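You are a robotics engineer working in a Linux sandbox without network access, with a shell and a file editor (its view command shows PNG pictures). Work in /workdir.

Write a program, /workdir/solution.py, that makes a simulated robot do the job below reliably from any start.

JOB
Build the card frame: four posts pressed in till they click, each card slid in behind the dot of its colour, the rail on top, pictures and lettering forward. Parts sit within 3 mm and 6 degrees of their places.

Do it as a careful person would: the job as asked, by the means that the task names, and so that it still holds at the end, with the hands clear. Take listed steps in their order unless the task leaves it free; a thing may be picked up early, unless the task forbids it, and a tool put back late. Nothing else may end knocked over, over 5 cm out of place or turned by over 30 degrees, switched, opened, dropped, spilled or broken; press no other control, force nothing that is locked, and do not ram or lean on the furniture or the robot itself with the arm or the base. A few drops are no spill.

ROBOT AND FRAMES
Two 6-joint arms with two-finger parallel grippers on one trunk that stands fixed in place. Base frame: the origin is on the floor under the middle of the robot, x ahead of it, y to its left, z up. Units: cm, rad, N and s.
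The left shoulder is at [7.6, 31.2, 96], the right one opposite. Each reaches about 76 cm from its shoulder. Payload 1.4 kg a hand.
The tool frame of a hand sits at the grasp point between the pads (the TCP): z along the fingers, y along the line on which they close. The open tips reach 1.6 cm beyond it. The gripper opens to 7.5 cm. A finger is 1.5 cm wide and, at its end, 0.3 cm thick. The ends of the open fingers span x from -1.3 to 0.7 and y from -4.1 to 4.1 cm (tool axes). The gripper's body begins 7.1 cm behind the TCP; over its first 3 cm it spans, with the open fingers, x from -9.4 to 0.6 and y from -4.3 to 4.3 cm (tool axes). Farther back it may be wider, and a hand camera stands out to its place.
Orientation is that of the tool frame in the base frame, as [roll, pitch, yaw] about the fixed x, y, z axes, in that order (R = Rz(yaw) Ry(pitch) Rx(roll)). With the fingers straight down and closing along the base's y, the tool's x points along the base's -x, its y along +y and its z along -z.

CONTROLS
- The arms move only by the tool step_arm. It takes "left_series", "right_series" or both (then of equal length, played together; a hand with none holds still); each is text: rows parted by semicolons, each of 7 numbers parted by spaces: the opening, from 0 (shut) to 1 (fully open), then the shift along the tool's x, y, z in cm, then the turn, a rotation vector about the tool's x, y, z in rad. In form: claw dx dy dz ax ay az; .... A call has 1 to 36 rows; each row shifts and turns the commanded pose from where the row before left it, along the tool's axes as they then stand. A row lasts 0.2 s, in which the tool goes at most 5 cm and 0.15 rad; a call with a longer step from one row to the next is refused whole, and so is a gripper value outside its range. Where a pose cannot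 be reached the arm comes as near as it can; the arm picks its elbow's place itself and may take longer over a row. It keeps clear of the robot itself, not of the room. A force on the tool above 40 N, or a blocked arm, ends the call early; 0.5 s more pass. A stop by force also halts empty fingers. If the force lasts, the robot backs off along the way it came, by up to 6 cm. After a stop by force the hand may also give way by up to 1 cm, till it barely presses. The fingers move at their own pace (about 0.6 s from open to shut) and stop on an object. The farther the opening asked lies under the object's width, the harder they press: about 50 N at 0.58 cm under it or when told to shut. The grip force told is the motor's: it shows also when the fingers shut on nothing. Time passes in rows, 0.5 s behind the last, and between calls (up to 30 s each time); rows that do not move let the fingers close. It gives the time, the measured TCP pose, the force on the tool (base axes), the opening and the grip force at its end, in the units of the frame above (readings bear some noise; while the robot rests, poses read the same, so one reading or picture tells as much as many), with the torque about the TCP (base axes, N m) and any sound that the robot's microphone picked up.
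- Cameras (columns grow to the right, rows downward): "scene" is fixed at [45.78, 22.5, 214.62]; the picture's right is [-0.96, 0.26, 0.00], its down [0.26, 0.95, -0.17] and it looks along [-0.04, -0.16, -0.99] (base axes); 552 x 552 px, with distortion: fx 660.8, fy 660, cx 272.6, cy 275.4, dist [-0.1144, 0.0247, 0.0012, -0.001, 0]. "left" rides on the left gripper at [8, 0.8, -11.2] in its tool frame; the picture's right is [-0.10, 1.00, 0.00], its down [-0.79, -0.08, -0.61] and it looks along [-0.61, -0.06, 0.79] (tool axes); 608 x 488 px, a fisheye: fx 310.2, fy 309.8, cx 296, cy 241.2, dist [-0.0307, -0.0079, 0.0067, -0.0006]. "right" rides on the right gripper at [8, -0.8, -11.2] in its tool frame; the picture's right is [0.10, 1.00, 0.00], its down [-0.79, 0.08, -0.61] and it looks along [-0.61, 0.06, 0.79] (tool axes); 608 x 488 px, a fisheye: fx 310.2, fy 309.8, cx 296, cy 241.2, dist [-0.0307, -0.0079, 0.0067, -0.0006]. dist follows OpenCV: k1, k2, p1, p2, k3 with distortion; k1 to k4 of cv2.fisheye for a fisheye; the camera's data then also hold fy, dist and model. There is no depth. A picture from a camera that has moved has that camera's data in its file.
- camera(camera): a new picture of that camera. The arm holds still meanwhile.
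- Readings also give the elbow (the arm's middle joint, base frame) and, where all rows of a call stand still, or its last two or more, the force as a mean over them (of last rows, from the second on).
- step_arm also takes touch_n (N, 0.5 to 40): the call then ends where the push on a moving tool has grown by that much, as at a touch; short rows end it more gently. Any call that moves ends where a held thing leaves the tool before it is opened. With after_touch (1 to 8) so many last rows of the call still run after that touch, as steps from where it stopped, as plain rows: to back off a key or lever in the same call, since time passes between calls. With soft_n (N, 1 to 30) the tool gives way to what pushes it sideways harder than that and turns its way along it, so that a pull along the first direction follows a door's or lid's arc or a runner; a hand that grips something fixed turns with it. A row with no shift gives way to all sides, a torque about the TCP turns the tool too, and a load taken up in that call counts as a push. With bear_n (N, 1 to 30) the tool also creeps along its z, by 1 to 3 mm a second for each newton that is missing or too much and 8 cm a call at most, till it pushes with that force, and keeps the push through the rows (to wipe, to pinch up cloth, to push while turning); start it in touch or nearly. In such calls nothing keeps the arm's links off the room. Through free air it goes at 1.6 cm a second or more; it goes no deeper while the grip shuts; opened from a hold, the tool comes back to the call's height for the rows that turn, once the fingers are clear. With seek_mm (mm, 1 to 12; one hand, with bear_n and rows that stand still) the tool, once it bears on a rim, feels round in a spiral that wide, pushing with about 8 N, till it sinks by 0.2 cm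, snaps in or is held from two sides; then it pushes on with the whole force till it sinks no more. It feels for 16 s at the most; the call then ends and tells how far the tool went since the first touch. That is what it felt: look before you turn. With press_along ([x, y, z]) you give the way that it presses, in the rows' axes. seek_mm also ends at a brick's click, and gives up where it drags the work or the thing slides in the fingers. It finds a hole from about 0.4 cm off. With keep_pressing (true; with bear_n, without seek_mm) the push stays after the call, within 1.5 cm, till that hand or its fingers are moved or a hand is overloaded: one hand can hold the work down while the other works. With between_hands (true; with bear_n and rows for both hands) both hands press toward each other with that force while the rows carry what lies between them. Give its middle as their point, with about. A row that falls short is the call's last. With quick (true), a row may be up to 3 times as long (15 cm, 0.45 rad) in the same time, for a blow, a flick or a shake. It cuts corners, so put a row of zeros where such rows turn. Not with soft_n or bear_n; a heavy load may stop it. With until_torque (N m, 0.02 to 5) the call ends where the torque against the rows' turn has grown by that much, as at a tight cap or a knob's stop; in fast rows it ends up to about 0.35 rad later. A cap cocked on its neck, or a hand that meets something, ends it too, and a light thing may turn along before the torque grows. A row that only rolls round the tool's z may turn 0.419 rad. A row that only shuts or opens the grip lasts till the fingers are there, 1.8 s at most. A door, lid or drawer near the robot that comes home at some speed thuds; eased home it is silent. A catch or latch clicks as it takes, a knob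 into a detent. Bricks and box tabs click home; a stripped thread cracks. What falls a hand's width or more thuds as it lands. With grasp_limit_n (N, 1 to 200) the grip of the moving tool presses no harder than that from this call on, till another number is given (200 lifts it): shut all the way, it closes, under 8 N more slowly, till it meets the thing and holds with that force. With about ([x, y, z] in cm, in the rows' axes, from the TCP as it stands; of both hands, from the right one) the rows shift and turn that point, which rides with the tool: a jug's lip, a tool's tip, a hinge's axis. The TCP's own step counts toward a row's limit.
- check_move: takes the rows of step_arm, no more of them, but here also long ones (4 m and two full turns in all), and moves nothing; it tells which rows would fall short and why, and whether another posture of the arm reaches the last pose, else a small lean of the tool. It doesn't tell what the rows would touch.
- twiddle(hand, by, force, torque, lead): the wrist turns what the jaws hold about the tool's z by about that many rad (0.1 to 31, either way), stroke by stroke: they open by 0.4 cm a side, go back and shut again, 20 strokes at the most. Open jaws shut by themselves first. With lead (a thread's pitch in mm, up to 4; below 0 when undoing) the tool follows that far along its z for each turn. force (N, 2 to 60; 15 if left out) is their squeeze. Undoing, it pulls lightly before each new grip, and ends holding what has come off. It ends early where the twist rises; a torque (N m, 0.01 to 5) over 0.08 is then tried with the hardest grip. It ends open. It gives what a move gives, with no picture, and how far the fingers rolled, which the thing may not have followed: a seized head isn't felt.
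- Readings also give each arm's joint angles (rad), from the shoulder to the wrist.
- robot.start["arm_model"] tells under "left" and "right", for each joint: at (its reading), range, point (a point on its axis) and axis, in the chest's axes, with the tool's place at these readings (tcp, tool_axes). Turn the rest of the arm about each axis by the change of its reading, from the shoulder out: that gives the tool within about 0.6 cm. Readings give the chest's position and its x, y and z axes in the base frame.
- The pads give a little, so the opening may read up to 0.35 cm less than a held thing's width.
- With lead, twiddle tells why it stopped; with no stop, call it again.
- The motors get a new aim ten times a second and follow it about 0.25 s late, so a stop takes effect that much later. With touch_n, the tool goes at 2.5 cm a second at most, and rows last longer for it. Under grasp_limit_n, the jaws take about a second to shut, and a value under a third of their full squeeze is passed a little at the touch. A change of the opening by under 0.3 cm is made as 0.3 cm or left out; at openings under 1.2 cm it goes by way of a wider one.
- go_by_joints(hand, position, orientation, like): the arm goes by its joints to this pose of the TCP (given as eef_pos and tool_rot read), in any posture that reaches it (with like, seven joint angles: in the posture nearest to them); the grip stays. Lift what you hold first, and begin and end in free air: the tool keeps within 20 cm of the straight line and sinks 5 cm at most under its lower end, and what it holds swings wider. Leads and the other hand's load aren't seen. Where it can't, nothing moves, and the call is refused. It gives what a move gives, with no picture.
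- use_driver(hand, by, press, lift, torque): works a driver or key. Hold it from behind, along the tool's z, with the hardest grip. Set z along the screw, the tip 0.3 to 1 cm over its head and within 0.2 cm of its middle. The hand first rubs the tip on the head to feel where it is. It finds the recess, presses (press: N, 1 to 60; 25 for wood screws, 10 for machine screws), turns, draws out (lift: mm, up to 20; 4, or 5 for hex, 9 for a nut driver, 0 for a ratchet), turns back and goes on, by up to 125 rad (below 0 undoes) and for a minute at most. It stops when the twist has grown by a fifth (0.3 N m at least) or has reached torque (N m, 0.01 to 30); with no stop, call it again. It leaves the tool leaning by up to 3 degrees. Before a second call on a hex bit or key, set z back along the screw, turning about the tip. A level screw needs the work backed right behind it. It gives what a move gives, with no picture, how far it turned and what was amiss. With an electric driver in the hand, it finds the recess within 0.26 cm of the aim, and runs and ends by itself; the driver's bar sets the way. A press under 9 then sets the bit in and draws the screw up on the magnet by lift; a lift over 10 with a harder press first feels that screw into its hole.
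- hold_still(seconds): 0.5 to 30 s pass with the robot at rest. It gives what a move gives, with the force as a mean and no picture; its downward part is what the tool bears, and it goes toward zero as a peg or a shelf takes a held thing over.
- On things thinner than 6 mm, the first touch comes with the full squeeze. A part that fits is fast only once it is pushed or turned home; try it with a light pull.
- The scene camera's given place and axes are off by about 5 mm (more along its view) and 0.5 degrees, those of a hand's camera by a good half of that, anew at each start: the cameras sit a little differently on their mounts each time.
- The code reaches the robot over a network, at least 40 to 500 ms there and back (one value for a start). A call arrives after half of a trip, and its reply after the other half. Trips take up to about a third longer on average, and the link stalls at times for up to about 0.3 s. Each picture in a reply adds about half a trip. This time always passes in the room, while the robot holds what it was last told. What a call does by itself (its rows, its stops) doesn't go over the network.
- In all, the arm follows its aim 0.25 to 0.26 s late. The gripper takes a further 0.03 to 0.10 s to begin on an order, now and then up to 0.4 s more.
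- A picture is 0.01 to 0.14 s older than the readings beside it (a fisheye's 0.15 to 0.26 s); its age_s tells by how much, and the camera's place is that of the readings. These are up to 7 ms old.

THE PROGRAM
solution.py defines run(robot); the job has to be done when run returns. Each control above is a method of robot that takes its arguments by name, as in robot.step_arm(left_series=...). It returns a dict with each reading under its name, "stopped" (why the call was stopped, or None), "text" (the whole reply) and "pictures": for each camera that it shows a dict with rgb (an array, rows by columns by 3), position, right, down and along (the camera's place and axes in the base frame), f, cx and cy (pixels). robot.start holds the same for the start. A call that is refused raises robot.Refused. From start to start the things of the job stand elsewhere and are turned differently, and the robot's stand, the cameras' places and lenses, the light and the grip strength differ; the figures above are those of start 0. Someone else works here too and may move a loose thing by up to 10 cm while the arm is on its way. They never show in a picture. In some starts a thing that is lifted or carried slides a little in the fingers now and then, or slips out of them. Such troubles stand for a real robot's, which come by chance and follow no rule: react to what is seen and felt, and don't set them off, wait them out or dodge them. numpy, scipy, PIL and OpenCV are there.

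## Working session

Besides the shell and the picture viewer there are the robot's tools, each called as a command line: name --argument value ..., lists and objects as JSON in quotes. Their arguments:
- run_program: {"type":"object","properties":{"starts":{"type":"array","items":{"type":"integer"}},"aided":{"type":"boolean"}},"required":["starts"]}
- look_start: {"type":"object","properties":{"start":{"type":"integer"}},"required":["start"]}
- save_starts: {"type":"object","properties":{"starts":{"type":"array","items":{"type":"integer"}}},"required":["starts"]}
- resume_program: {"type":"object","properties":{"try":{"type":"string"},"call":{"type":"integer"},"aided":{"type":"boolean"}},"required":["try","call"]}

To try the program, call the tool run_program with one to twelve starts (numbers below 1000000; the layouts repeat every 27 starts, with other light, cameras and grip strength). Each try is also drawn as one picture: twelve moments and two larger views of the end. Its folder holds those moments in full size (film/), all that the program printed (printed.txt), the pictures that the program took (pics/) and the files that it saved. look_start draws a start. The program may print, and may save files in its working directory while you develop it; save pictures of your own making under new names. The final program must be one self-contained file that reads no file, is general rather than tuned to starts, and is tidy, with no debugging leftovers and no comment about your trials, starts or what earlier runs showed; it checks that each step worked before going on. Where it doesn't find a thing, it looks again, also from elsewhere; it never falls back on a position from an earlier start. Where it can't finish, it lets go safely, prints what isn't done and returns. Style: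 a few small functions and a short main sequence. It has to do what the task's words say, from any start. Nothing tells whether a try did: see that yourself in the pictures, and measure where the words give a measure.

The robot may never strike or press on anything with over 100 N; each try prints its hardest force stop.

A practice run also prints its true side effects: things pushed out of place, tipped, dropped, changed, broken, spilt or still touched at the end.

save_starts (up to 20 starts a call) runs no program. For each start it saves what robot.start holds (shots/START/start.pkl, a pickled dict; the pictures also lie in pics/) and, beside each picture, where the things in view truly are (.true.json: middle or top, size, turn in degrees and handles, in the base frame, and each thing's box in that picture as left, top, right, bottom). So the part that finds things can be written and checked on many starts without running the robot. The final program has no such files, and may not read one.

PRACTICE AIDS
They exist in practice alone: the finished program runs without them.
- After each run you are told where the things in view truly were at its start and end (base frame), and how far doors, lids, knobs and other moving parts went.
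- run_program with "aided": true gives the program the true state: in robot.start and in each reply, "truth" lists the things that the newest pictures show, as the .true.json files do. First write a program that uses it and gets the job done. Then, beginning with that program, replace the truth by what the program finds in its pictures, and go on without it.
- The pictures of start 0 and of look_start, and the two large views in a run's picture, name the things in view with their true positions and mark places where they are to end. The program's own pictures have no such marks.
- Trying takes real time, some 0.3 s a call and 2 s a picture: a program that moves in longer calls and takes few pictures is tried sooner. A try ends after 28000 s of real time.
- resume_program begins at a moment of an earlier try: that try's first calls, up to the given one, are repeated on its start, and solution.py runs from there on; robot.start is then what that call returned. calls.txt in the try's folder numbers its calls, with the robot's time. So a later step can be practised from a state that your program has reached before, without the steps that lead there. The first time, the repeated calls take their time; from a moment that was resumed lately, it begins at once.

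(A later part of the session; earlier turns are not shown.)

View /workdir/end_048.png

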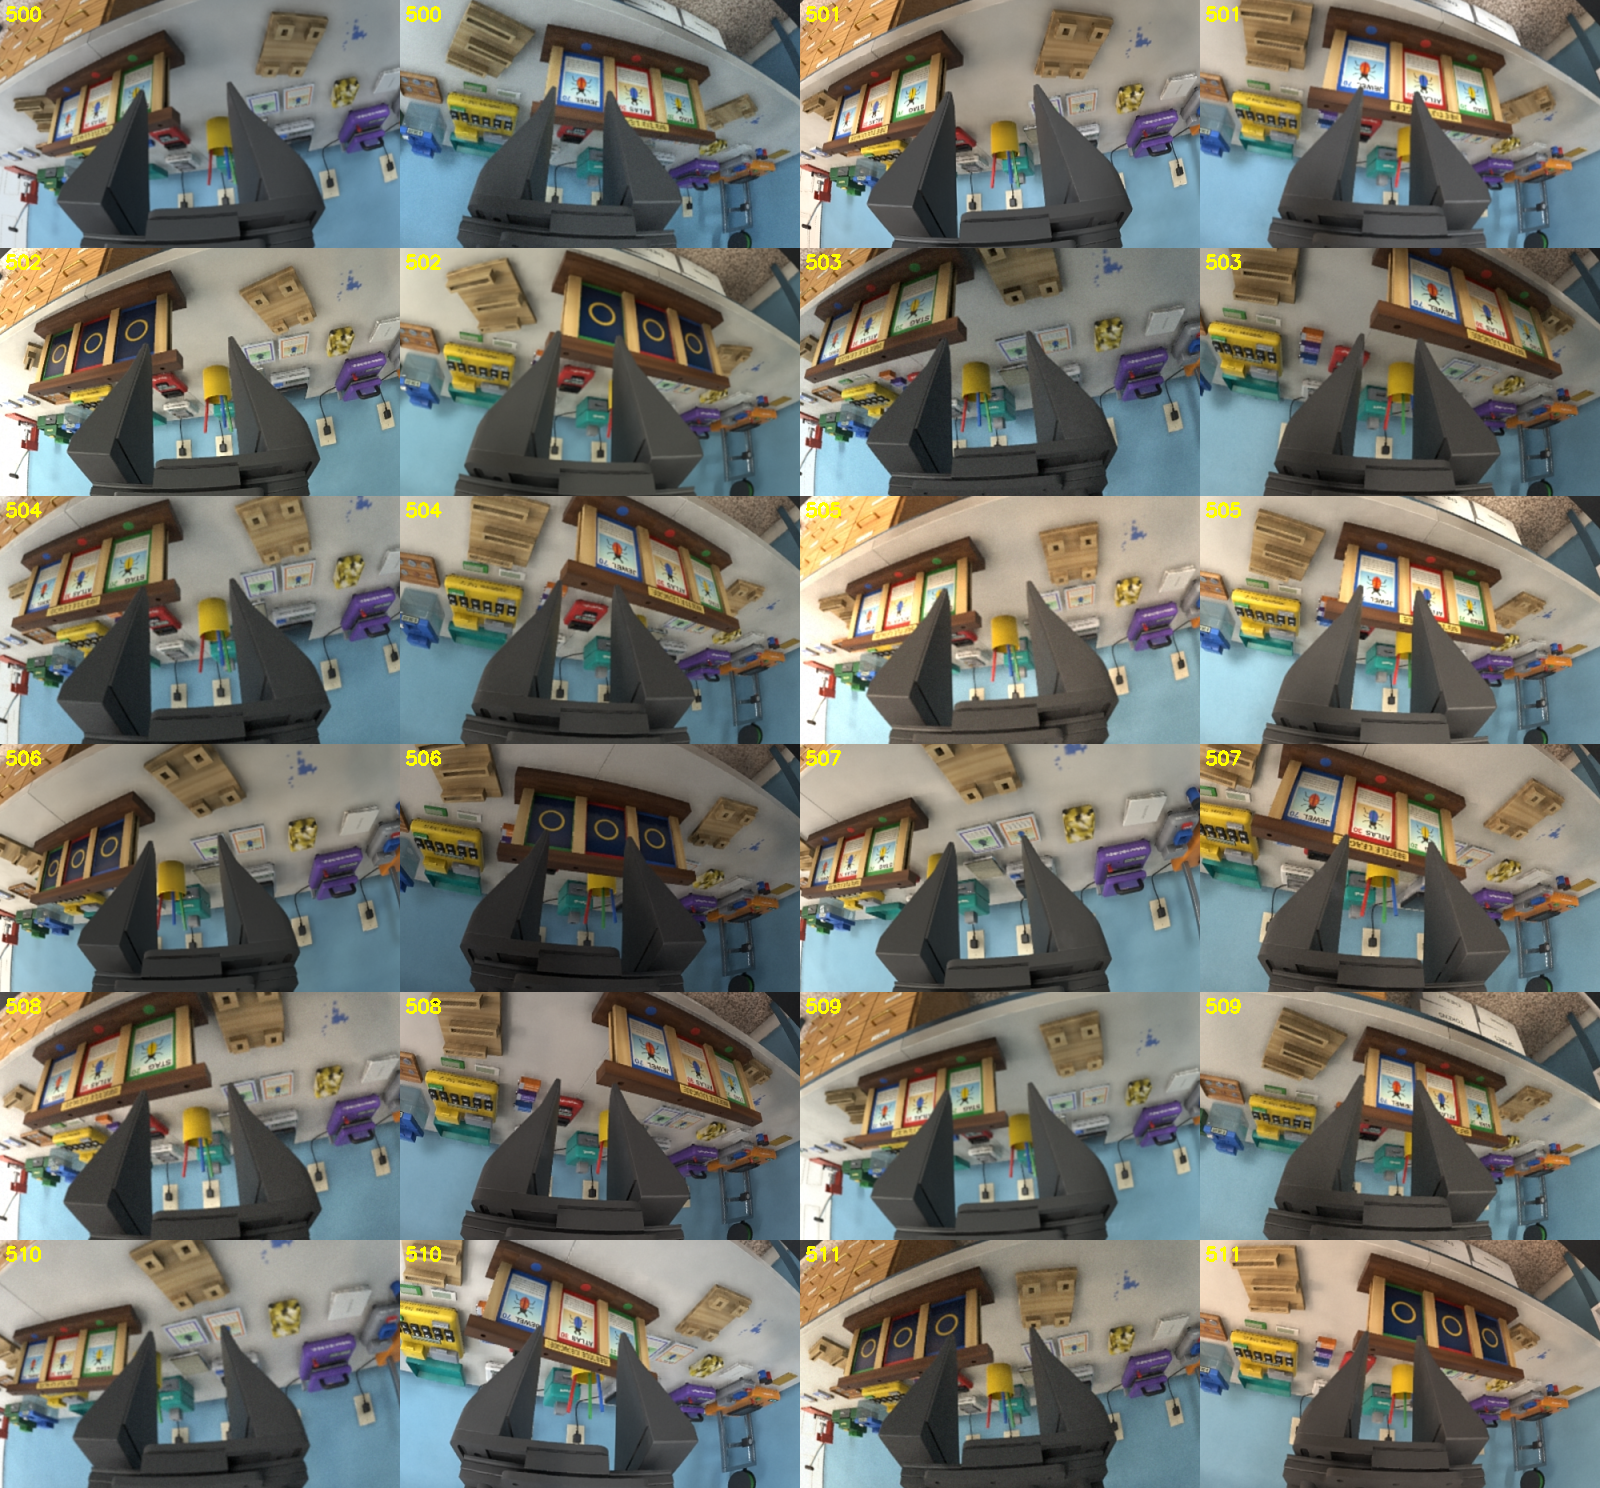

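View /workdir/runs/048_start503/film.png

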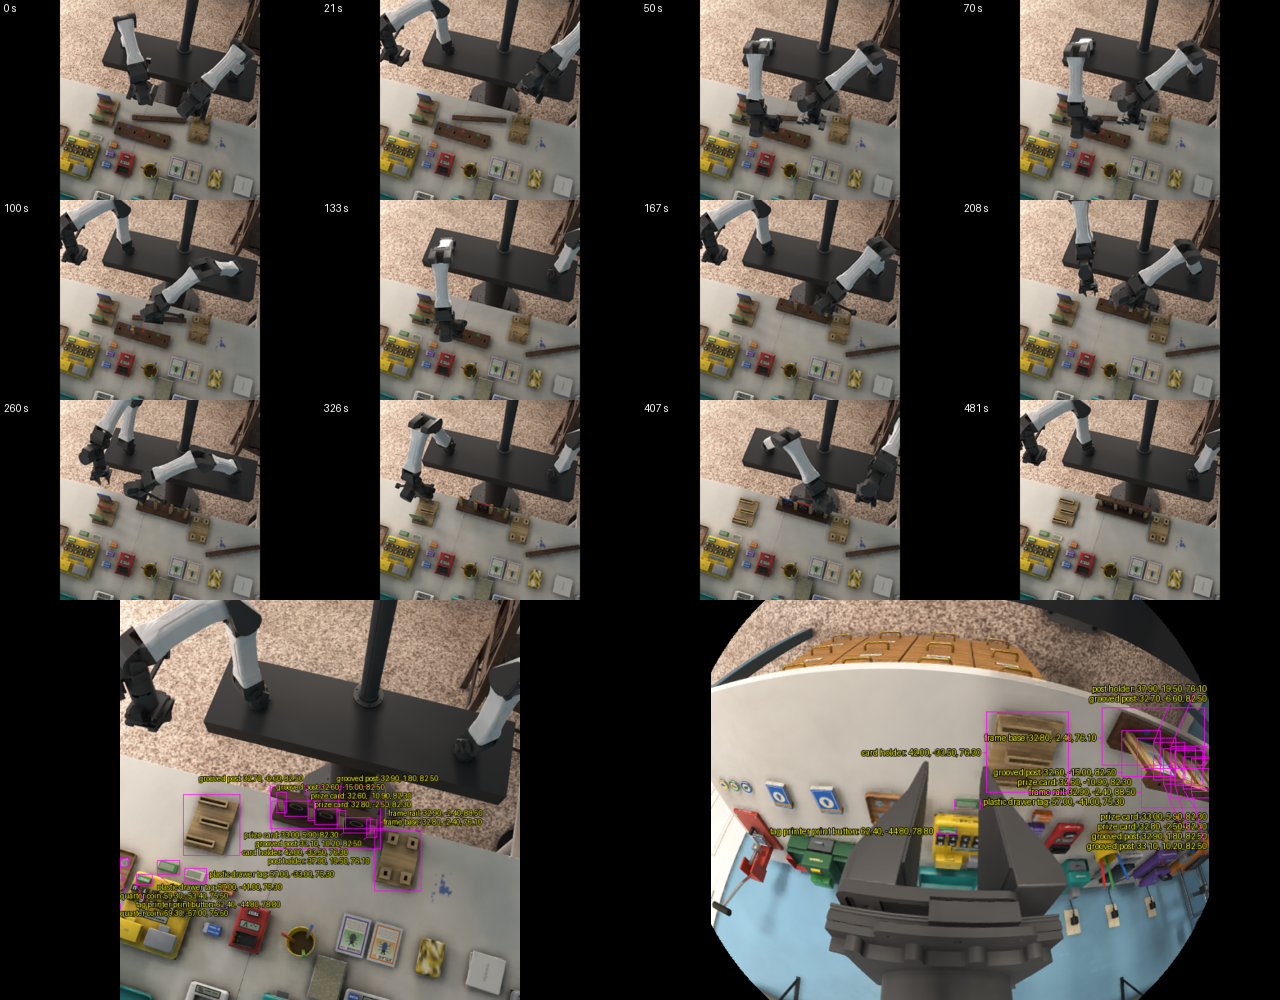

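run_program --starts '[512,513,514,515,516,517,518,519,520,521,522,523]'

```text
start 512: the program ran to its end; ended at 627 s after 289 calls; force stops 0; side effects: none; picture: runs/049_start512/film.png
truly, at the start (base frame, cm): frame base middle [53.3, -9.5, 76.1], turned -75.0 degrees; prize card middle [54.9, -36.5, 81.1], turned -81.0 degrees; prize card middle [48.6, -35.2, 81.1], turned -81.0 degrees; prize card middle [43.1, -38.5, 81.1], turned -81.0 degrees; frame rail middle [38.1, -10.6, 75.8], turned -93.0 degrees; grooved post middle [45.0, 24.2, 82.4], turned -118.0 degrees; grooved post middle [53.8, 19.5, 82.4], turned -118.0 degrees; grooved post middle [42.4, 19.2, 82.4], turned -118.0 degrees; grooved post middle [51.2, 14.6, 82.4], turned -118.0 degrees; card holder middle [48.8, -36.3, 76.3], turned -81.0 degrees; post holder middle [48.1, 19.4, 76.1], turned -118.0 degrees; block battery middle [63.5, -23.5, 75.8], turned -90.0 degrees; battery tester test button middle [67.7, -14.0, 77.8], slid to -0.0 (shut 0.0, open 0.3); plastic drawer tag middle [62.0, -33.0, 75.3], turned -90.0 degrees; transfer coaster middle [66.5, 48.0, 76.0], turned -3.0 degrees; transfer coaster middle [66.5, 48.0, 75.3], turned 3.0 degrees
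truly, at the end (base frame, cm): frame base middle [38.2, -11.3, 76.1], turned -89.0 degrees; prize card middle [38.2, -2.9, 82.3], turned -89.0 degrees; prize card middle [38.2, -11.2, 82.3], turned -89.0 degrees; prize card middle [38.4, -19.7, 82.3], turned -89.0 degrees; frame rail middle [38.3, -11.3, 88.5], turned -89.0 degrees; grooved post middle [38.1, 1.3, 82.5], turned -89.0 degrees; grooved post middle [38.3, -15.5, 82.5], turned -89.0 degrees; grooved post middle [38.2, -7.1, 82.5], turned 91.0 degrees; grooved post middle [38.4, -23.9, 82.5], turned -89.0 degrees; card holder middle [48.8, -36.3, 76.3], turned -81.0 degrees
truly, parts that move: battery tester test button slides from 0 (shut) to 3 (open) mm: -0 at the start, -0 to -0 on the way, -0 at the end; paint mixer run button slides from 0 (shut) to 3 (open) mm: -0 at the start, -0 to -0 on the way, -0 at the end; tag printer clear button slides from 0 (shut) to 3 (open) mm: -0 at the start, -0 to -0 on the way, -0 at the end; tag printer print button slides from 0 (shut) to 3 (open) mm: -0 at the start, -0 to -0 on the way, -0 at the end; tag printer o button slides from 0 (shut) to 3 (open) mm: -0 at the start, -0 to -0 on the way, -0 at the end; tag printer r button slides from 0 (shut) to 3 (open) mm: -0 at the start, -0 to -0 on the way, -0 at the end; tag printer m button slides from 0 (shut) to 3 (open) mm: -0 at the start, -0 to -0 on the way, -0 at the end

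start 513: the program ran to its end; ended at 580 s after 277 calls; force stops 0; side effects: none; picture: runs/049_start513/film.png
truly, at the start (base frame, cm): frame base middle [52.6, -1.5, 76.1], turned 96.0 degrees; prize card middle [52.3, -27.3, 81.1], turned -87.0 degrees; prize card middle [46.2, -25.2, 81.1], turned -87.0 degrees; prize card middle [40.3, -27.9, 81.1], turned -87.0 degrees; frame rail middle [38.9, -1.0, 75.8], turned -87.0 degrees; grooved post middle [43.0, 25.7, 82.4], turned -97.0 degrees; grooved post middle [53.0, 24.6, 82.4], turned -97.0 degrees; grooved post middle [42.4, 20.2, 82.4], turned -97.0 degrees; grooved post middle [52.3, 19.0, 82.4], turned -97.0 degrees; card holder middle [46.3, -26.4, 76.3], turned -87.0 degrees; post holder middle [47.7, 22.4, 76.1], turned -97.0 degrees
truly, at the end (base frame, cm): frame base middle [39.1, 0.6, 76.1], turned 88.0 degrees; prize card middle [38.8, -7.8, 82.3], turned 88.0 degrees; prize card middle [39.1, 0.6, 82.3], turned 88.0 degrees; prize card middle [39.3, 8.9, 82.3], turned 88.0 degrees; frame rail middle [39.1, 0.6, 88.5], turned 88.0 degrees; grooved post middle [39.2, 4.8, 82.5], turned -91.0 degrees; grooved post middle [38.9, -3.6, 82.5], turned -92.0 degrees; grooved post middle [39.5, 13.2, 82.5], turned -92.0 degrees; grooved post middle [38.7, -12.0, 82.5], turned -92.0 degrees; card holder middle [46.3, -26.4, 76.3], turned -87.0 degrees; post holder middle [47.7, 22.4, 76.1], turned -97.0 degrees
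truly, parts that move: battery tester test button slides from 0 (shut) to 3 (open) mm: -0 at the start, -0 to -0 on the way, -0 at the end; tag printer clear button slides from 0 (shut) to 3 (open) mm: -0 at the start, -0 to -0 on the way, -0 at the end; card scanner scan button slides from 0 (shut) to 3 (open) mm: -0 at the start, -0 to -0 on the way, -0 at the end; paint mixer run button slides from 0 (shut) to 3 (open) mm: -0 at the start, -0 to -0 on the way, -0 at the end; mixer cup turns from 0 (shut) to 360 (open) degrees: 0 at the start, 0 to 0 on the way, 0 at the end; tag printer print button slides from 0 (shut) to 3 (open) mm: -0 at the start, -0 to -0 on the way, -0 at the end; tag printer o button slides from 0 (shut) to 3 (open) mm: -0 at the start, -0 to -0 on the way, -0 at the end; tag printer m button slides from 0 (shut) to 3 (open) mm: -0 at the start, -0 to -0 on the way, -0 at the end

start 514: the program ran to its end; ended at 546 s after 330 calls; force stops 0; side effects: none; picture: runs/049_start514/film.png
truly, at the start (base frame, cm): frame base middle [44.0, 6.1, 76.1], turned -95.0 degrees; prize card middle [52.1, -22.2, 81.1], turned -93.0 degrees; prize card middle [46.2, -19.5, 81.1], turned -93.0 degrees; prize card middle [40.1, -21.7, 81.1], turned -93.0 degrees; frame rail middle [34.0, 3.2, 75.8], turned -98.0 degrees; grooved post middle [39.9, 38.2, 82.4], turned -115.0 degrees; grooved post middle [49.0, 34.1, 82.4], turned -115.0 degrees; grooved post middle [37.6, 33.1, 82.4], turned -115.0 degrees; grooved post middle [46.7, 29.0, 82.4], turned -115.0 degrees; card holder middle [46.1, -20.7, 76.3], turned -93.0 degrees; quarter coin middle [59.3, -42.0, 75.5], turned -174.0 degrees; post holder middle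 [43.3, 33.6, 76.1], turned -115.0 degrees; quarter coin middle [59.3, -38.4, 75.5], turned 4.0 degrees; nickel coin middle [59.3, -45.6, 75.5], turned -3.0 degrees; plastic drawer tag middle [57.0, -26.0, 75.3], turned -90.0 degrees; coin dish middle [61.5, -42.0, 75.7], turned -90.0 degrees
truly, at the end (base frame, cm): frame base middle [34.3, 1.6, 76.1], turned -93.0 degrees; prize card middle [34.8, 10.1, 82.3], turned -93.0 degrees; prize card middle [34.3, 1.7, 82.3], turned -94.0 degrees; prize card middle [33.8, -6.8, 82.3], turned -94.0 degrees; frame rail middle [34.2, 1.6, 88.5], turned -93.0 degrees; grooved post middle [33.5, -10.9, 82.5], turned -93.0 degrees; grooved post middle [35.0, 14.2, 82.5], turned 86.0 degrees; grooved post middle [34.0, -2.6, 82.5], turned -93.0 degrees; grooved post middle [34.5, 5.8, 82.5], turned 87.0 degrees; post holder middle [43.3, 33.6, 76.1], turned -115.0 degrees; nickel coin middle [59.3, -45.6, 75.5], turned -3.0 degrees; card holder middle [46.1, -20.7, 76.3], turned -93.0 degrees; quarter coin middle [59.3, -42.0, 75.5], turned -174.0 degrees; quarter coin middle [59.3, -38.4, 75.5], turned 4.0 degrees; sponge middle [61.5, 48.0, 76.5]; half deck middle [60.0, -59.0, 75.6], turned -86.0 degrees
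truly, parts that move: battery tester test button slides from 0 (shut) to 3 (open) mm: -0 at the start, -0 to -0 on the way, -0 at the end; tag printer clear button slides from 0 (shut) to 3 (open) mm: -0 at the start, -0 to -0 on the way, -0 at the end; tag printer m button slides from 0 (shut) to 3 (open) mm: -0 at the start, -0 to -0 on the way, -0 at the end; paint mixer run button slides from 0 (shut) to 3 (open) mm: -0 at the start, -0 to -0 on the way, -0 at the end; tag printer print button slides from 0 (shut) to 3 (open) mm: -0 at the start, -0 to -0 on the way, -0 at the end; tag printer r button slides from 0 (shut) to 3 (open) mm: -0 at the start, -0 to -0 on the way, -0 at the end; tag printer o button slides from 0 (shut) to 3 (open) mm: -0 at the start, -0 to -0 on the way, -0 at the end; tag printer s button slides from 0 (shut) to 3 (open) mm: -0 at the start, -0 to -0 on the way, -0 at the end
Setback: the left arm was stopped (stopped in row 7 (left hand): the held thing left the tool; the commanded pose is now the measured one)

start 515: the program ran to its end; ended at 763 s after 388 calls; force stops 0; side effects: blunt blue pencil tipped; picture: runs/049_start515/film.png
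truly, at the start (base frame, cm): frame base middle [46.5, 6.4, 76.1], turned -87.0 degrees; prize card middle [46.2, -21.9, 81.1], turned -103.0 degrees; prize card middle [41.0, -18.2, 81.1], turned -103.0 degrees; prize card middle [34.6, -19.2, 81.1], turned -103.0 degrees; frame rail middle [34.1, 6.9, 75.8], turned -82.0 degrees; grooved post middle [38.0, 35.7, 82.4], turned -103.0 degrees; grooved post middle [47.7, 33.4, 82.4], turned -103.0 degrees; grooved post middle [36.7, 30.2, 82.4], turned -103.0 degrees; grooved post middle [46.4, 28.0, 82.4], turned -103.0 degrees; card holder middle [40.7, -19.4, 76.3], turned -103.0 degrees; post holder middle [42.2, 31.8, 76.1], turned -103.0 degrees; block battery middle [58.5, -8.5, 75.8], turned -90.0 degrees; plastic drawer tag middle [57.0, -18.0, 75.3], turned -90.0 degrees; battery tester test button middle [62.7, 1.0, 77.8], slid to -0.0 (shut 0.0, open 0.3); tag printer clear button middle [62.4, -18.2, 78.8], slid to -0.0 (shut 0.0, open 0.3); plastic drawer tag middle [57.0, -26.0, 75.3], turned -90.0 degrees
truly, at the end (base frame, cm): frame base middle [33.3, 5.0, 76.1], turned -88.0 degrees; prize card middle [33.0, 13.3, 82.3], turned -87.0 degrees; prize card middle [33.3, 5.1, 82.3], turned -87.0 degrees; prize card middle [33.6, -3.3, 82.3], turned -87.0 degrees; frame rail middle [33.3, 5.1, 88.5], turned -87.0 degrees; grooved post middle [33.1, 9.2, 82.5], turned -87.0 degrees; grooved post middle [32.8, 17.6, 82.5], turned -87.0 degrees; grooved post middle [33.8, -7.6, 82.5], turned -88.0 degrees; grooved post middle [33.5, 0.8, 82.5], turned -88.0 degrees; post holder middle [42.2, 31.8, 76.1], turned -103.0 degrees; card holder middle [40.7, -19.4, 76.3], turned -103.0 degrees; nickel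 coin middle [59.3, -45.6, 75.5], turned -3.0 degrees; quarter coin middle [59.3, -42.0, 75.5], turned -174.0 degrees; quarter coin middle [59.3, -38.4, 75.5], turned 4.0 degrees
truly, parts that move: battery tester test button slides from 0 (shut) to 3 (open) mm: -0 at the start, -0 to -0 on the way, -0 at the end; tag printer clear button slides from 0 (shut) to 3 (open) mm: -0 at the start, -0 to -0 on the way, -0 at the end; tag printer print button slides from 0 (shut) to 3 (open) mm: -0 at the start, -0 to -0 on the way, -0 at the end; paint mixer run button slides from 0 (shut) to 3 (open) mm: -0 at the start, -0 to -0 on the way, -0 at the end; mixer cup turns from 0 (shut) to 360 (open) degrees: 0 at the start, 0 to 0 on the way, 0 at the end; tag printer m button slides from 0 (shut) to 3 (open) mm: -0 at the start, -0 to -0 on the way, -0 at the end; tag printer t button slides from 0 (shut) to 3 (open) mm: -0 at the start, -0 to -0 on the way, -0 at the end; tag printer s button slides from 0 (shut) to 3 (open) mm: -0 at the start, -0 to -0 on the way, -0 at the end
Setback: the left arm was stopped (stopped in row 9 (left hand): the held thing left the tool; the commanded pose is now the measured one)
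Setback: the post lies the other way round

start 516: the program ran to its end; ended at 534 s after 327 calls; force stops 0; side effects: none; picture: runs/049_start516/film.png
truly, at the start (base frame, cm): frame base middle [50.0, 7.1, 76.1], turned -95.0 degrees; prize card middle [56.9, -17.6, 81.1], turned -93.0 degrees; prize card middle [51.0, -14.8, 81.1], turned -93.0 degrees; prize card middle [44.9, -16.8, 81.1], turned -93.0 degrees; frame rail middle [38.7, 8.4, 75.8], turned -85.0 degrees; grooved post middle [39.9, 36.9, 82.4], turned -83.0 degrees; grooved post middle [49.8, 38.1, 82.4], turned -83.0 degrees; grooved post middle [40.6, 31.3, 82.4], turned -83.0 degrees; grooved post middle [50.5, 32.5, 82.4], turned -83.0 degrees; post holder middle [45.2, 34.7, 76.1], turned -83.0 degrees; card holder middle [51.0, -16.0, 76.3], turned -93.0 degrees; quarter coin middle [64.3, -42.0, 75.5], turned -174.0 degrees; quarter coin middle [64.3, -38.4, 75.5], turned 4.0 degrees; nickel coin middle [64.3, -45.6, 75.5], turned -3.0 degrees; plastic drawer tag middle [62.0, -26.0, 75.3], turned -90.0 degrees; coin dish middle [66.5, -42.0, 75.7], turned -90.0 degrees
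truly, at the end (base frame, cm): frame base middle [38.0, 7.4, 76.1], turned -87.0 degrees; prize card middle [37.5, 15.8, 82.3], turned -87.0 degrees; prize card middle [38.0, 7.4, 82.3], turned -87.0 degrees; prize card middle [38.5, -1.1, 82.3], turned -87.0 degrees; frame rail middle [38.0, 7.4, 88.5], turned -87.0 degrees; grooved post middle [37.8, 11.6, 82.5], turned -87.0 degrees; grooved post middle [38.2, 3.2, 82.5], turned -87.0 degrees; grooved post middle [37.3, 20.0, 82.5], turned -87.0 degrees; grooved post middle [38.6, -5.2, 82.5], turned -87.0 degrees; post holder middle [45.2, 34.7, 76.1], turned -83.0 degrees
truly, parts that move: battery tester test button slides from 0 (shut) to 3 (open) mm: -0 at the start, -0 to -0 on the way, -0 at the end; tag printer clear button slides from 0 (shut) to 3 (open) mm: -0 at the start, -0 to -0 on the way, -0 at the end; tag printer m button slides from 0 (shut) to 3 (open) mm: -0 at the start, -0 to -0 on the way, -0 at the end; tag printer print button slides from 0 (shut) to 3 (open) mm: -0 at the start, -0 to -0 on the way, -0 at the end; paint mixer run button slides from 0 (shut) to 3 (open) mm: -0 at the start, -0 to -0 on the way, -0 at the end; mixer cup turns from 0 (shut) to 360 (open) degrees: 0 at the start, 0 to 0 on the way, 0 at the end; tag printer o button slides from 0 (shut) to 3 (open) mm: -0 at the start, -0 to -0 on the way, -0 at the end; tag printer r button slides from 0 (shut) to 3 (open) mm: -0 at the start, -0 to -0 on the way, -0 at the end
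Setback: the rail is not where it was

start 517: the program ran to its end; ended at 448 s after 291 calls; force stops 0; side effects: none; picture: runs/049_start517/film.png
truly, at the start (base frame, cm): frame base middle [46.3, -3.1, 76.1], turned -91.0 degrees; prize card middle [49.1, -33.3, 81.1], turned -103.0 degrees; prize card middle [43.8, -29.6, 81.1], turned -103.0 degrees; prize card middle [37.5, -30.5, 81.1], turned -103.0 degrees; frame rail middle [33.4, -2.2, 75.8], turned -97.0 degrees; grooved post middle [35.2, 26.1, 82.4], turned -99.0 degrees; grooved post middle [45.1, 24.6, 82.4], turned -99.0 degrees; grooved post middle [34.3, 20.5, 82.4], turned -99.0 degrees; grooved post middle [44.2, 19.0, 82.4], turned -99.0 degrees; card holder middle [43.6, -30.7, 76.3], turned -103.0 degrees; block battery middle [58.5, -18.5, 75.8], turned -90.0 degrees; post holder middle [39.7, 22.5, 76.1], turned -99.0 degrees; battery tester test button middle [62.7, -9.0, 77.8], slid to -0.0 (shut 0.0, open 0.3); plastic drawer tag middle [57.0, -28.0, 75.3], turned -90.0 degrees; block battery middle [63.5, -18.5, 75.8], turned -90.0 degrees; tag printer clear button middle [62.4, -28.2, 78.8], slid to -0.0 (shut 0.0, open 0.3)
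truly, at the end (base frame, cm): frame base middle [40.6, -5.7, 76.1], turned -98.0 degrees; prize card middle [41.7, 2.6, 82.3], turned -98.0 degrees; prize card middle [40.5, -5.7, 82.3], turned -98.0 degrees; prize card middle [39.5, -13.9, 82.3], turned -98.0 degrees; frame rail middle [40.5, -5.7, 88.5], turned -98.0 degrees; grooved post middle [41.1, -1.5, 82.5], turned -97.0 degrees; grooved post middle [40.0, -9.9, 82.5], turned -98.0 degrees; grooved post middle [42.3, 6.8, 82.5], turned -98.0 degrees; grooved post middle [38.9, -18.2, 82.5], turned -98.0 degrees; card holder middle [43.6, -30.7, 76.3], turned -103.0 degrees; post holder middle [39.7, 22.5, 76.1], turned -99.0 degrees; plastic drawer tag middle [57.0, -36.0, 75.3], turned -90.0 degrees; quarter coin middle [59.3, -48.4, 75.5], turned 4.0 degrees; quarter coin middle [59.3, -52.0, 75.5], turned -174.0 degrees; nickel coin middle [59.3, -55.6, 75.5], turned -3.0 degrees; tag printer print button middle [62.4, -39.8, 78.8], slid to -0.0 (shut 0.0, open 0.3)
truly, parts that move: battery tester test button slides from 0 (shut) to 3 (open) mm: -0 at the start, -0 to -0 on the way, -0 at the end; tag printer clear button slides from 0 (shut) to 3 (open) mm: -0 at the start, -0 to -0 on the way, -0 at the end; tag printer print button slides from 0 (shut) to 3 (open) mm: -0 at the start, -0 to -0 on the way, -0 at the end; tag printer r button slides from 0 (shut) to 3 (open) mm: -0 at the start, -0 to -0 on the way, -0 at the end; tag printer o button slides from 0 (shut) to 3 (open) mm: -0 at the start, -0 to -0 on the way, -0 at the end; tag printer m button slides from 0 (shut) to 3 (open) mm: -0 at the start, -0 to -0 on the way, -0 at the end; tag printer s button slides from 0 (shut) to 3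 (open) mm: -0 at the start, -0 to -0 on the way, -0 at the end

start 518: the program ran to its end; ended at 525 s after 306 calls; force stops 0; side effects: none; picture: runs/049_start518/film.png
truly, at the start (base frame, cm): frame base middle [52.2, -3.5, 76.1], turned -98.0 degrees; prize card middle [50.7, -28.6, 81.1], turned -83.0 degrees; prize card middle [44.4, -26.9, 81.1], turned -83.0 degrees; prize card middle [38.8, -30.0, 81.1], turned -83.0 degrees; frame rail middle [36.8, -3.8, 75.8], turned -92.0 degrees; grooved post middle [42.2, 25.0, 82.4], turned -78.0 degrees; grooved post middle [52.0, 27.1, 82.4], turned -78.0 degrees; grooved post middle [43.3, 19.5, 82.4], turned -78.0 degrees; grooved post middle [53.1, 21.6, 82.4], turned -78.0 degrees; card holder middle [44.6, -28.1, 76.3], turned -83.0 degrees; block battery middle [63.5, -18.5, 75.8], turned -90.0 degrees; battery tester test button middle [67.7, -9.0, 77.8], slid to -0.0 (shut 0.0, open 0.3); plastic drawer tag middle [62.0, -28.0, 75.3], turned -90.0 degrees; post holder middle [47.7, 23.3, 76.1], turned -78.0 degrees; block battery middle [68.5, -18.5, 75.8], turned -90.0 degrees; colored pencil middle [69.0, 6.4, 83.3], turned 0.0 degrees
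truly, at the end (base frame, cm): frame base middle [37.4, -4.3, 76.1], turned -89.0 degrees; prize card middle [37.3, 4.1, 82.3], turned -89.0 degrees; prize card middle [37.4, -4.3, 82.3], turned -89.0 degrees; prize card middle [37.6, -12.8, 82.3], turned -89.0 degrees; frame rail middle [37.5, -4.3, 88.5], turned -89.0 degrees; grooved post middle [37.1, 8.3, 82.5], turned -89.0 degrees; grooved post middle [37.5, -8.5, 82.5], turned -88.0 degrees; grooved post middle [37.3, -0.1, 82.5], turned -88.0 degrees; grooved post middle [37.7, -16.9, 82.5], turned -88.0 degrees; card holder middle [44.6, -28.1, 76.3], turned -83.0 degrees; post holder middle [47.6, 23.3, 76.1], turned -78.0 degrees
truly, parts that move: battery tester test button slides from 0 (shut) to 3 (open) mm: -0 at the start, -0 to -0 on the way, -0 at the end; tag printer clear button slides from 0 (shut) to 3 (open) mm: -0 at the start, -0 to -0 on the way, -0 at the end; paint mixer run button slides from 0 (shut) to 3 (open) mm: -0 at the start, -0 to -0 on the way, -0 at the end; card scanner scan button slides from 0 (shut) to 3 (open) mm: -0 at the start, -0 to -0 on the way, -0 at the end; tag printer print button slides from 0 (shut) to 3 (open) mm: -0 at the start, -0 to -0 on the way, -0 at the end; tag printer m button slides from 0 (shut) to 3 (open) mm: -0 at the start, -0 to -0 on the way, -0 at the end; tag printer o button slides from 0 (shut) to 3 (open) mm: -0 at the start, -0 to -0 on the way, -0 at the end

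start 519: the program ran to its end; ended at 510 s after 308 calls; force stops 0; side effects: none; picture: runs/049_start519/film.png
truly, at the start (base frame, cm): frame base middle [52.5, -2.4, 76.1], turned -93.0 degrees; prize card middle [53.8, -32.7, 81.1], turned -97.0 degrees; prize card middle [48.2, -29.6, 81.1], turned -97.0 degrees; prize card middle [41.9, -31.3, 81.1], turned -97.0 degrees; frame rail middle [37.7, -6.5, 75.8], turned -89.0 degrees; grooved post middle [42.0, 24.9, 82.4], turned -100.0 degrees; grooved post middle [51.8, 23.1, 82.4], turned -100.0 degrees; grooved post middle [41.0, 19.4, 82.4], turned -100.0 degrees; grooved post middle [50.8, 17.6, 82.4], turned -100.0 degrees; card holder middle [48.0, -30.8, 76.3], turned -97.0 degrees; post holder middle [46.4, 21.2, 76.1], turned -100.0 degrees; block battery middle [63.5, -18.5, 75.8], turned -90.0 degrees; plastic drawer tag middle [62.0, -28.0, 75.3], turned -90.0 degrees; battery tester test button middle [67.7, -9.0, 77.8], slid to -0.0 (shut 0.0, open 0.3); block battery middle [68.5, -18.5, 75.8], turned -90.0 degrees; colored pencil middle [69.0, 6.4, 83.3], turned 0.0 degrees
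truly, at the end (base frame, cm): frame base middle [39.3, -3.2, 76.1], turned -91.0 degrees; prize card middle [39.4, 5.3, 82.3], turned -91.0 degrees; prize card middle [39.3, -3.2, 82.3], turned -91.0 degrees; prize card middle [39.1, -11.5, 82.3], turned -91.0 degrees; frame rail middle [39.3, -3.2, 88.5], turned -91.0 degrees; grooved post middle [39.0, -15.8, 82.5], turned -91.0 degrees; grooved post middle [39.2, -7.4, 82.5], turned -91.0 degrees; grooved post middle [39.3, 1.0, 82.5], turned -92.0 degrees; grooved post middle [39.5, 9.4, 82.5], turned -91.0 degrees; card holder middle [48.0, -30.8, 76.3], turned -97.0 degrees; post holder middle [46.4, 21.2, 76.1], turned -100.0 degrees
truly, parts that move: battery tester test button slides from 0 (shut) to 3 (open) mm: -0 at the start, -0 to -0 on the way, -0 at the end; tag printer clear button slides from 0 (shut) to 3 (open) mm: -0 at the start, -0 to -0 on the way, -0 at the end; heat press power switch turns from 0 (shut) to 50 (open) degrees: -0 at the start, -0 to -0 on the way, -0 at the end; tag printer print button slides from 0 (shut) to 3 (open) mm: -0 at the start, -0 to -0 on the way, -0 at the end; tag printer r button slides from 0 (shut) to 3 (open) mm: -0 at the start, -0 to -0 on the way, -0 at the end; tag printer o button slides from 0 (shut) to 3 (open) mm: -0 at the start, -0 to -0 on the way, -0 at the end; tag printer s button slides from 0 (shut) to 3 (open) mm: -0 at the start, -0 to -0 on the way, -0 at the end; paint mixer run button slides from 0 (shut) to 3 (open) mm: -0 at the start, -0 to -0 on the way, -0 at the end

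start 520: the program ran to its end; ended at 410 s after 257 calls; force stops 0; side effects: none; picture: runs/049_start520/film.png
truly, at the start (base frame, cm): frame base middle [41.9, -14.2, 76.1], turned -81.0 degrees; prize card middle [42.9, -38.9, 81.1], turned -80.0 degrees; prize card middle [36.6, -37.6, 81.1], turned -80.0 degrees; prize card middle [31.1, -41.0, 81.1], turned -80.0 degrees; frame rail middle [30.3, -11.1, 75.8], turned -97.0 degrees; grooved post middle [36.4, 13.5, 82.4], turned -89.0 degrees; grooved post middle [46.4, 13.6, 82.4], turned -89.0 degrees; grooved post middle [36.5, 7.9, 82.4], turned -89.0 degrees; grooved post middle [46.5, 8.0, 82.4], turned -89.0 degrees; card holder middle [36.8, -38.7, 76.3], turned -80.0 degrees; block battery middle [53.5, -28.5, 75.8], turned -90.0 degrees; battery tester test button middle [57.7, -19.0, 77.8], slid to -0.0 (shut 0.0, open 0.3); plastic drawer tag middle [52.0, -38.0, 75.3], turned -90.0 degrees; block battery middle [58.5, -28.5, 75.8], turned -90.0 degrees; colored pencil middle [59.0, -3.6, 83.3], turned 0.0 degrees; colored pencil middle [61.5, -7.9, 83.3], turned 0.0 degrees
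truly, at the end (base frame, cm): frame base middle [41.9, -14.2, 76.1], turned -81.0 degrees; prize card middle [40.5, -5.9, 82.3], turned -81.0 degrees; prize card middle [41.9, -14.2, 82.3], turned -81.0 degrees; prize card middle [43.2, -22.5, 82.3], turned -81.0 degrees; frame rail middle [41.9, -14.2, 88.5], turned -81.0 degrees; grooved post middle [42.5, -18.4, 82.5], turned -81.0 degrees; grooved post middle [39.9, -1.8, 82.5], turned -81.0 degrees; grooved post middle [41.2, -10.1, 82.5], turned -80.0 degrees; grooved post middle [43.9, -26.6, 82.5], turned -81.0 degrees; card holder middle [36.8, -38.7, 76.3], turned -80.0 degrees; plastic drawer tag middle [52.0, -46.0, 75.3], turned -90.0 degrees; plastic drawer tag middle [52.0, -38.0, 75.3], turned -90.0 degrees; tag printer print button middle [57.4, -49.8, 78.8], slid to -0.0 (shut 0.0, open 0.3); quarter coin middle [54.3, -58.4, 75.5], turned 4.0 degrees; tag printer clear button middle [57.4, -38.2, 78.8], slid to -0.0 (shut 0.0, open 0.3); transfer coaster middle [56.5, 43.0, 76.0], turned -3.0 degrees
truly, parts that move: battery tester test button slides from 0 (shut) to 3 (open) mm: -0 at the start, -0 to -0 on the way, -0 at the end; tag printer print button slides from 0 (shut) to 3 (open) mm: -0 at the start, -0 to -0 on the way, -0 at the end; tag printer clear button slides from 0 (shut) to 3 (open) mm: -0 at the start, -0 to -0 on the way, -0 at the end; card scanner scan button slides from 0 (shut) to 3 (open) mm: -0 at the start, -0 to -0 on the way, -0 at the end; tag printer m button slides from 0 (shut) to 3 (open) mm: -0 at the start, -0 to -0 on the way, -0 at the end; tag printer o button slides from 0 (shut) to 3 (open) mm: -0 at the start, -0 to -0 on the way, -0 at the end

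start 521: the program ran to its end; ended at 492 s after 288 calls; force stops 0; side effects: none; picture: runs/049_start521/film.png
truly, at the start (base frame, cm): frame base middle [45.5, 1.0, 76.1], turned -92.0 degrees; prize card middle [50.4, -25.5, 81.1], turned -101.0 degrees; prize card middle [45.0, -22.0, 81.1], turned -101.0 degrees; prize card middle [38.6, -23.1, 81.1], turned -101.0 degrees; frame rail middle [34.4, 4.1, 75.8], turned -96.0 degrees; grooved post middle [36.8, 29.7, 82.4], turned -69.0 degrees; grooved post middle [46.2, 33.2, 82.4], turned -69.0 degrees; grooved post middle [38.8, 24.4, 82.4], turned -69.0 degrees; grooved post middle [48.2, 28.0, 82.4], turned -69.0 degrees; card holder middle [44.7, -23.1, 76.3], turned -101.0 degrees; block battery middle [58.5, -13.5, 75.8], turned -90.0 degrees; plastic drawer tag middle [57.0, -23.0, 75.3], turned -90.0 degrees; battery tester test button middle [62.7, -4.0, 77.8], slid to -0.0 (shut 0.0, open 0.3); tag printer clear button middle [62.4, -23.2, 78.8], slid to -0.0 (shut 0.0, open 0.3); block battery middle [63.5, -13.5, 75.8], turned -90.0 degrees; plastic drawer tag middle [57.0, -31.0, 75.3], turned -90.0 degrees
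truly, at the end (base frame, cm): frame base middle [33.9, 3.0, 76.1], turned -92.0 degrees; prize card middle [34.3, 11.4, 82.3], turned -92.0 degrees; prize card middle [33.9, 2.9, 82.3], turned -92.0 degrees; prize card middle [33.7, -5.4, 82.3], turned -92.0 degrees; frame rail middle [34.0, 3.1, 88.5], turned -92.0 degrees; grooved post middle [33.5, -9.6, 82.5], turned -92.0 degrees; grooved post middle [34.4, 15.6, 82.5], turned -92.0 degrees; grooved post middle [33.8, -1.2, 82.5], turned -92.0 degrees; grooved post middle [34.1, 7.2, 82.5], turned -92.0 degrees; post holder middle [42.5, 28.8, 76.1], turned -69.0 degrees; card holder middle [44.7, -23.1, 76.3], turned -101.0 degrees; quarter coin middle [59.3, -47.0, 75.5], turned -174.0 degrees; nickel coin middle [59.3, -50.6, 75.5], turned -3.0 degrees; quarter coin middle [59.3, -43.4, 75.5], turned 4.0 degrees; plastic drawer tag middle [57.0, -31.0, 75.3], turned -90.0 degrees
truly, parts that move: battery tester test button slides from 0 (shut) to 3 (open) mm: -0 at the start, -0 to -0 on the way, -0 at the end; tag printer clear button slides from 0 (shut) to 3 (open) mm: -0 at the start, -0 to -0 on the way, -0 at the end; paint mixer run button slides from 0 (shut) to 3 (open) mm: -0 at the start, -0 to -0 on the way, -0 at the end; tag printer print button slides from 0 (shut) to 3 (open) mm: -0 at the start, -0 to -0 on the way, -0 at the end; tag printer o button slides from 0 (shut) to 3 (open) mm: -0 at the start, -0 to -0 on the way, -0 at the end; tag printer m button slides from 0 (shut) to 3 (open) mm: -0 at the start, -0 to -0 on the way, -0 at the end; tag printer r button slides from 0 (shut) to 3 (open) mm: -0 at the start, -0 to -0 on the way, -0 at the end

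start 522: the program ran to its end; ended at 666 s after 386 calls; force stops 0; side effects: none; picture: runs/049_start522/film.png
truly, at the start (base frame, cm): frame base middle [56.4, -2.5, 76.1], turned -85.0 degrees; prize card middle [60.1, -27.5, 81.1], turned -85.0 degrees; prize card middle [53.9, -25.6, 81.1], turned -85.0 degrees; prize card middle [48.1, -28.5, 81.1], turned -85.0 degrees; frame rail middle [45.7, -3.1, 75.8], turned -102.0 degrees; grooved post middle [43.9, 25.3, 82.4], turned -95.0 degrees; grooved post middle [53.9, 24.4, 82.4], turned -95.0 degrees; grooved post middle [43.4, 19.7, 82.4], turned -95.0 degrees; grooved post middle [53.3, 18.8, 82.4], turned -95.0 degrees; card holder middle [54.0, -26.8, 76.3], turned -85.0 degrees; post holder middle [48.6, 22.0, 76.1], turned -95.0 degrees; block battery middle [68.5, -18.5, 75.8], turned -90.0 degrees
truly, at the end (base frame, cm): frame base middle [42.9, -3.4, 76.1], turned -93.0 degrees; prize card middle [43.3, 5.0, 82.3], turned -93.0 degrees; prize card middle [42.8, -3.5, 82.3], turned -93.0 degrees; prize card middle [42.5, -11.7, 82.3], turned -93.0 degrees; frame rail middle [42.9, -3.3, 88.5], turned -93.0 degrees; grooved post middle [43.1, 0.8, 82.5], turned -93.0 degrees; grooved post middle [42.6, -7.6, 82.5], turned -92.0 degrees; grooved post middle [43.5, 9.2, 82.5], turned -93.0 degrees; grooved post middle [42.2, -16.0, 82.5], turned -93.0 degrees; card holder middle [51.6, -28.7, 76.3], turned -109.0 degrees; post holder middle [48.6, 22.0, 76.1], turned -95.0 degrees
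truly, parts that move: battery tester test button slides from 0 (shut) to 3 (open) mm: -0 at the start, -0 to -0 on the way, -0 at the end; paint mixer run button slides from 0 (shut) to 3 (open) mm: -0 at the start, -0 to -0 on the way, -0 at the end; tag printer clear button slides from 0 (shut) to 3 (open) mm: -0 at the start, -0 to -0 on the way, -0 at the end; tag printer print button slides from 0 (shut) to 3 (open) mm: -0 at the start, -0 to -0 on the way, -0 at the end; tag printer o button slides from 0 (shut) to 3 (open) mm: -0 at the start, -0 to -0 on the way, -0 at the end; tag printer m button slides from 0 (shut) to 3 (open) mm: -0 at the start, -0 to -0 on the way, -0 at the end; tag printer r button slides from 0 (shut) to 3 (open) mm: -0 at the start, -0 to -0 on the way, -0 at the end
Setback: the card is not where it was

start 523: the program ran to its end; ended at 532 s after 267 calls; force stops 0; side effects: none; picture: runs/049_start523/film.png
truly, at the start (base frame, cm): frame base middle [47.6, 8.6, 76.1], turned -92.0 degrees; prize card middle [46.8, -20.4, 81.1], turned -82.0 degrees; prize card middle [40.5, -18.8, 81.1], turned -82.0 degrees; prize card middle [34.9, -22.0, 81.1], turned -82.0 degrees; frame rail middle [39.5, 9.9, 75.8], turned -94.0 degrees; grooved post middle [36.5, 36.8, 82.4], turned -77.0 degrees; grooved post middle [46.2, 39.1, 82.4], turned -77.0 degrees; grooved post middle [37.8, 31.3, 82.4], turned -77.0 degrees; grooved post middle [47.5, 33.6, 82.4], turned -77.0 degrees; post holder middle [42.0, 35.2, 76.1], turned -77.0 degrees; card holder middle [40.7, -20.0, 76.3], turned -82.0 degrees; cased trading card middle [61.0, 36.0, 75.3], turned -91.0 degrees; cased trading card middle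 [61.0, 27.5, 75.3], turned -90.0 degrees; colored pencil middle [64.0, 16.4, 83.3], turned 0.0 degrees; sponge middle [61.5, 48.0, 76.5]; block battery middle [58.5, -8.5, 75.8], turned -90.0 degrees
truly, at the end (base frame, cm): frame base middle [34.7, 2.7, 76.1], turned -92.0 degrees; prize card middle [34.9, 11.1, 82.3], turned -92.0 degrees; prize card middle [34.8, 2.7, 82.3], turned -92.0 degrees; prize card middle [34.5, -5.6, 82.3], turned -92.0 degrees; frame rail middle [34.7, 2.6, 88.5], turned -92.0 degrees; grooved post middle [34.8, 6.9, 82.5], turned -91.0 degrees; grooved post middle [34.6, -1.5, 82.5], turned -91.0 degrees; grooved post middle [35.1, 15.3, 82.5], turned -91.0 degrees; grooved post middle [34.3, -9.9, 82.5], turned -91.0 degrees; post holder middle [42.0, 35.2, 76.1], turned -77.0 degrees; card holder middle [40.7, -20.0, 76.3], turned -82.0 degrees; nickel coin middle [59.3, -45.6, 75.5], turned -3.0 degrees; quarter coin middle [59.3, -42.0, 75.5], turned -174.0 degrees; quarter coin middle [59.3, -38.4, 75.5], turned 4.0 degrees; sponge middle [61.5, 48.0, 76.5]; half deck middle [60.0, -59.0, 75.6], turned -86.0 degrees
truly, parts that move: battery tester test button slides from 0 (shut) to 3 (open) mm: -0 at the start, -0 to -0 on the way, -0 at the end; tag printer clear button slides from 0 (shut) to 3 (open) mm: -0 at the start, -0 to -0 on the way, -0 at the end; paint mixer run button slides from 0 (shut) to 3 (open) mm: -0 at the start, -0 to -0 on the way, -0 at the end; mixer cup turns from 0 (shut) to 360 (open) degrees: 0 at the start, 0 to 0 on the way, 0 at the end; tag printer print button slides from 0 (shut) to 3 (open) mm: -0 at the start, -0 to -0 on the way, -0 at the end; tag printer r button slides from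 0 (shut) to 3 (open) mm: -0 at the start, -0 to -0 on the way, -0 at the end; tag printer o button slides from 0 (shut) to 3 (open) mm: -0 at the start, -0 to -0 on the way, -0 at the end
```

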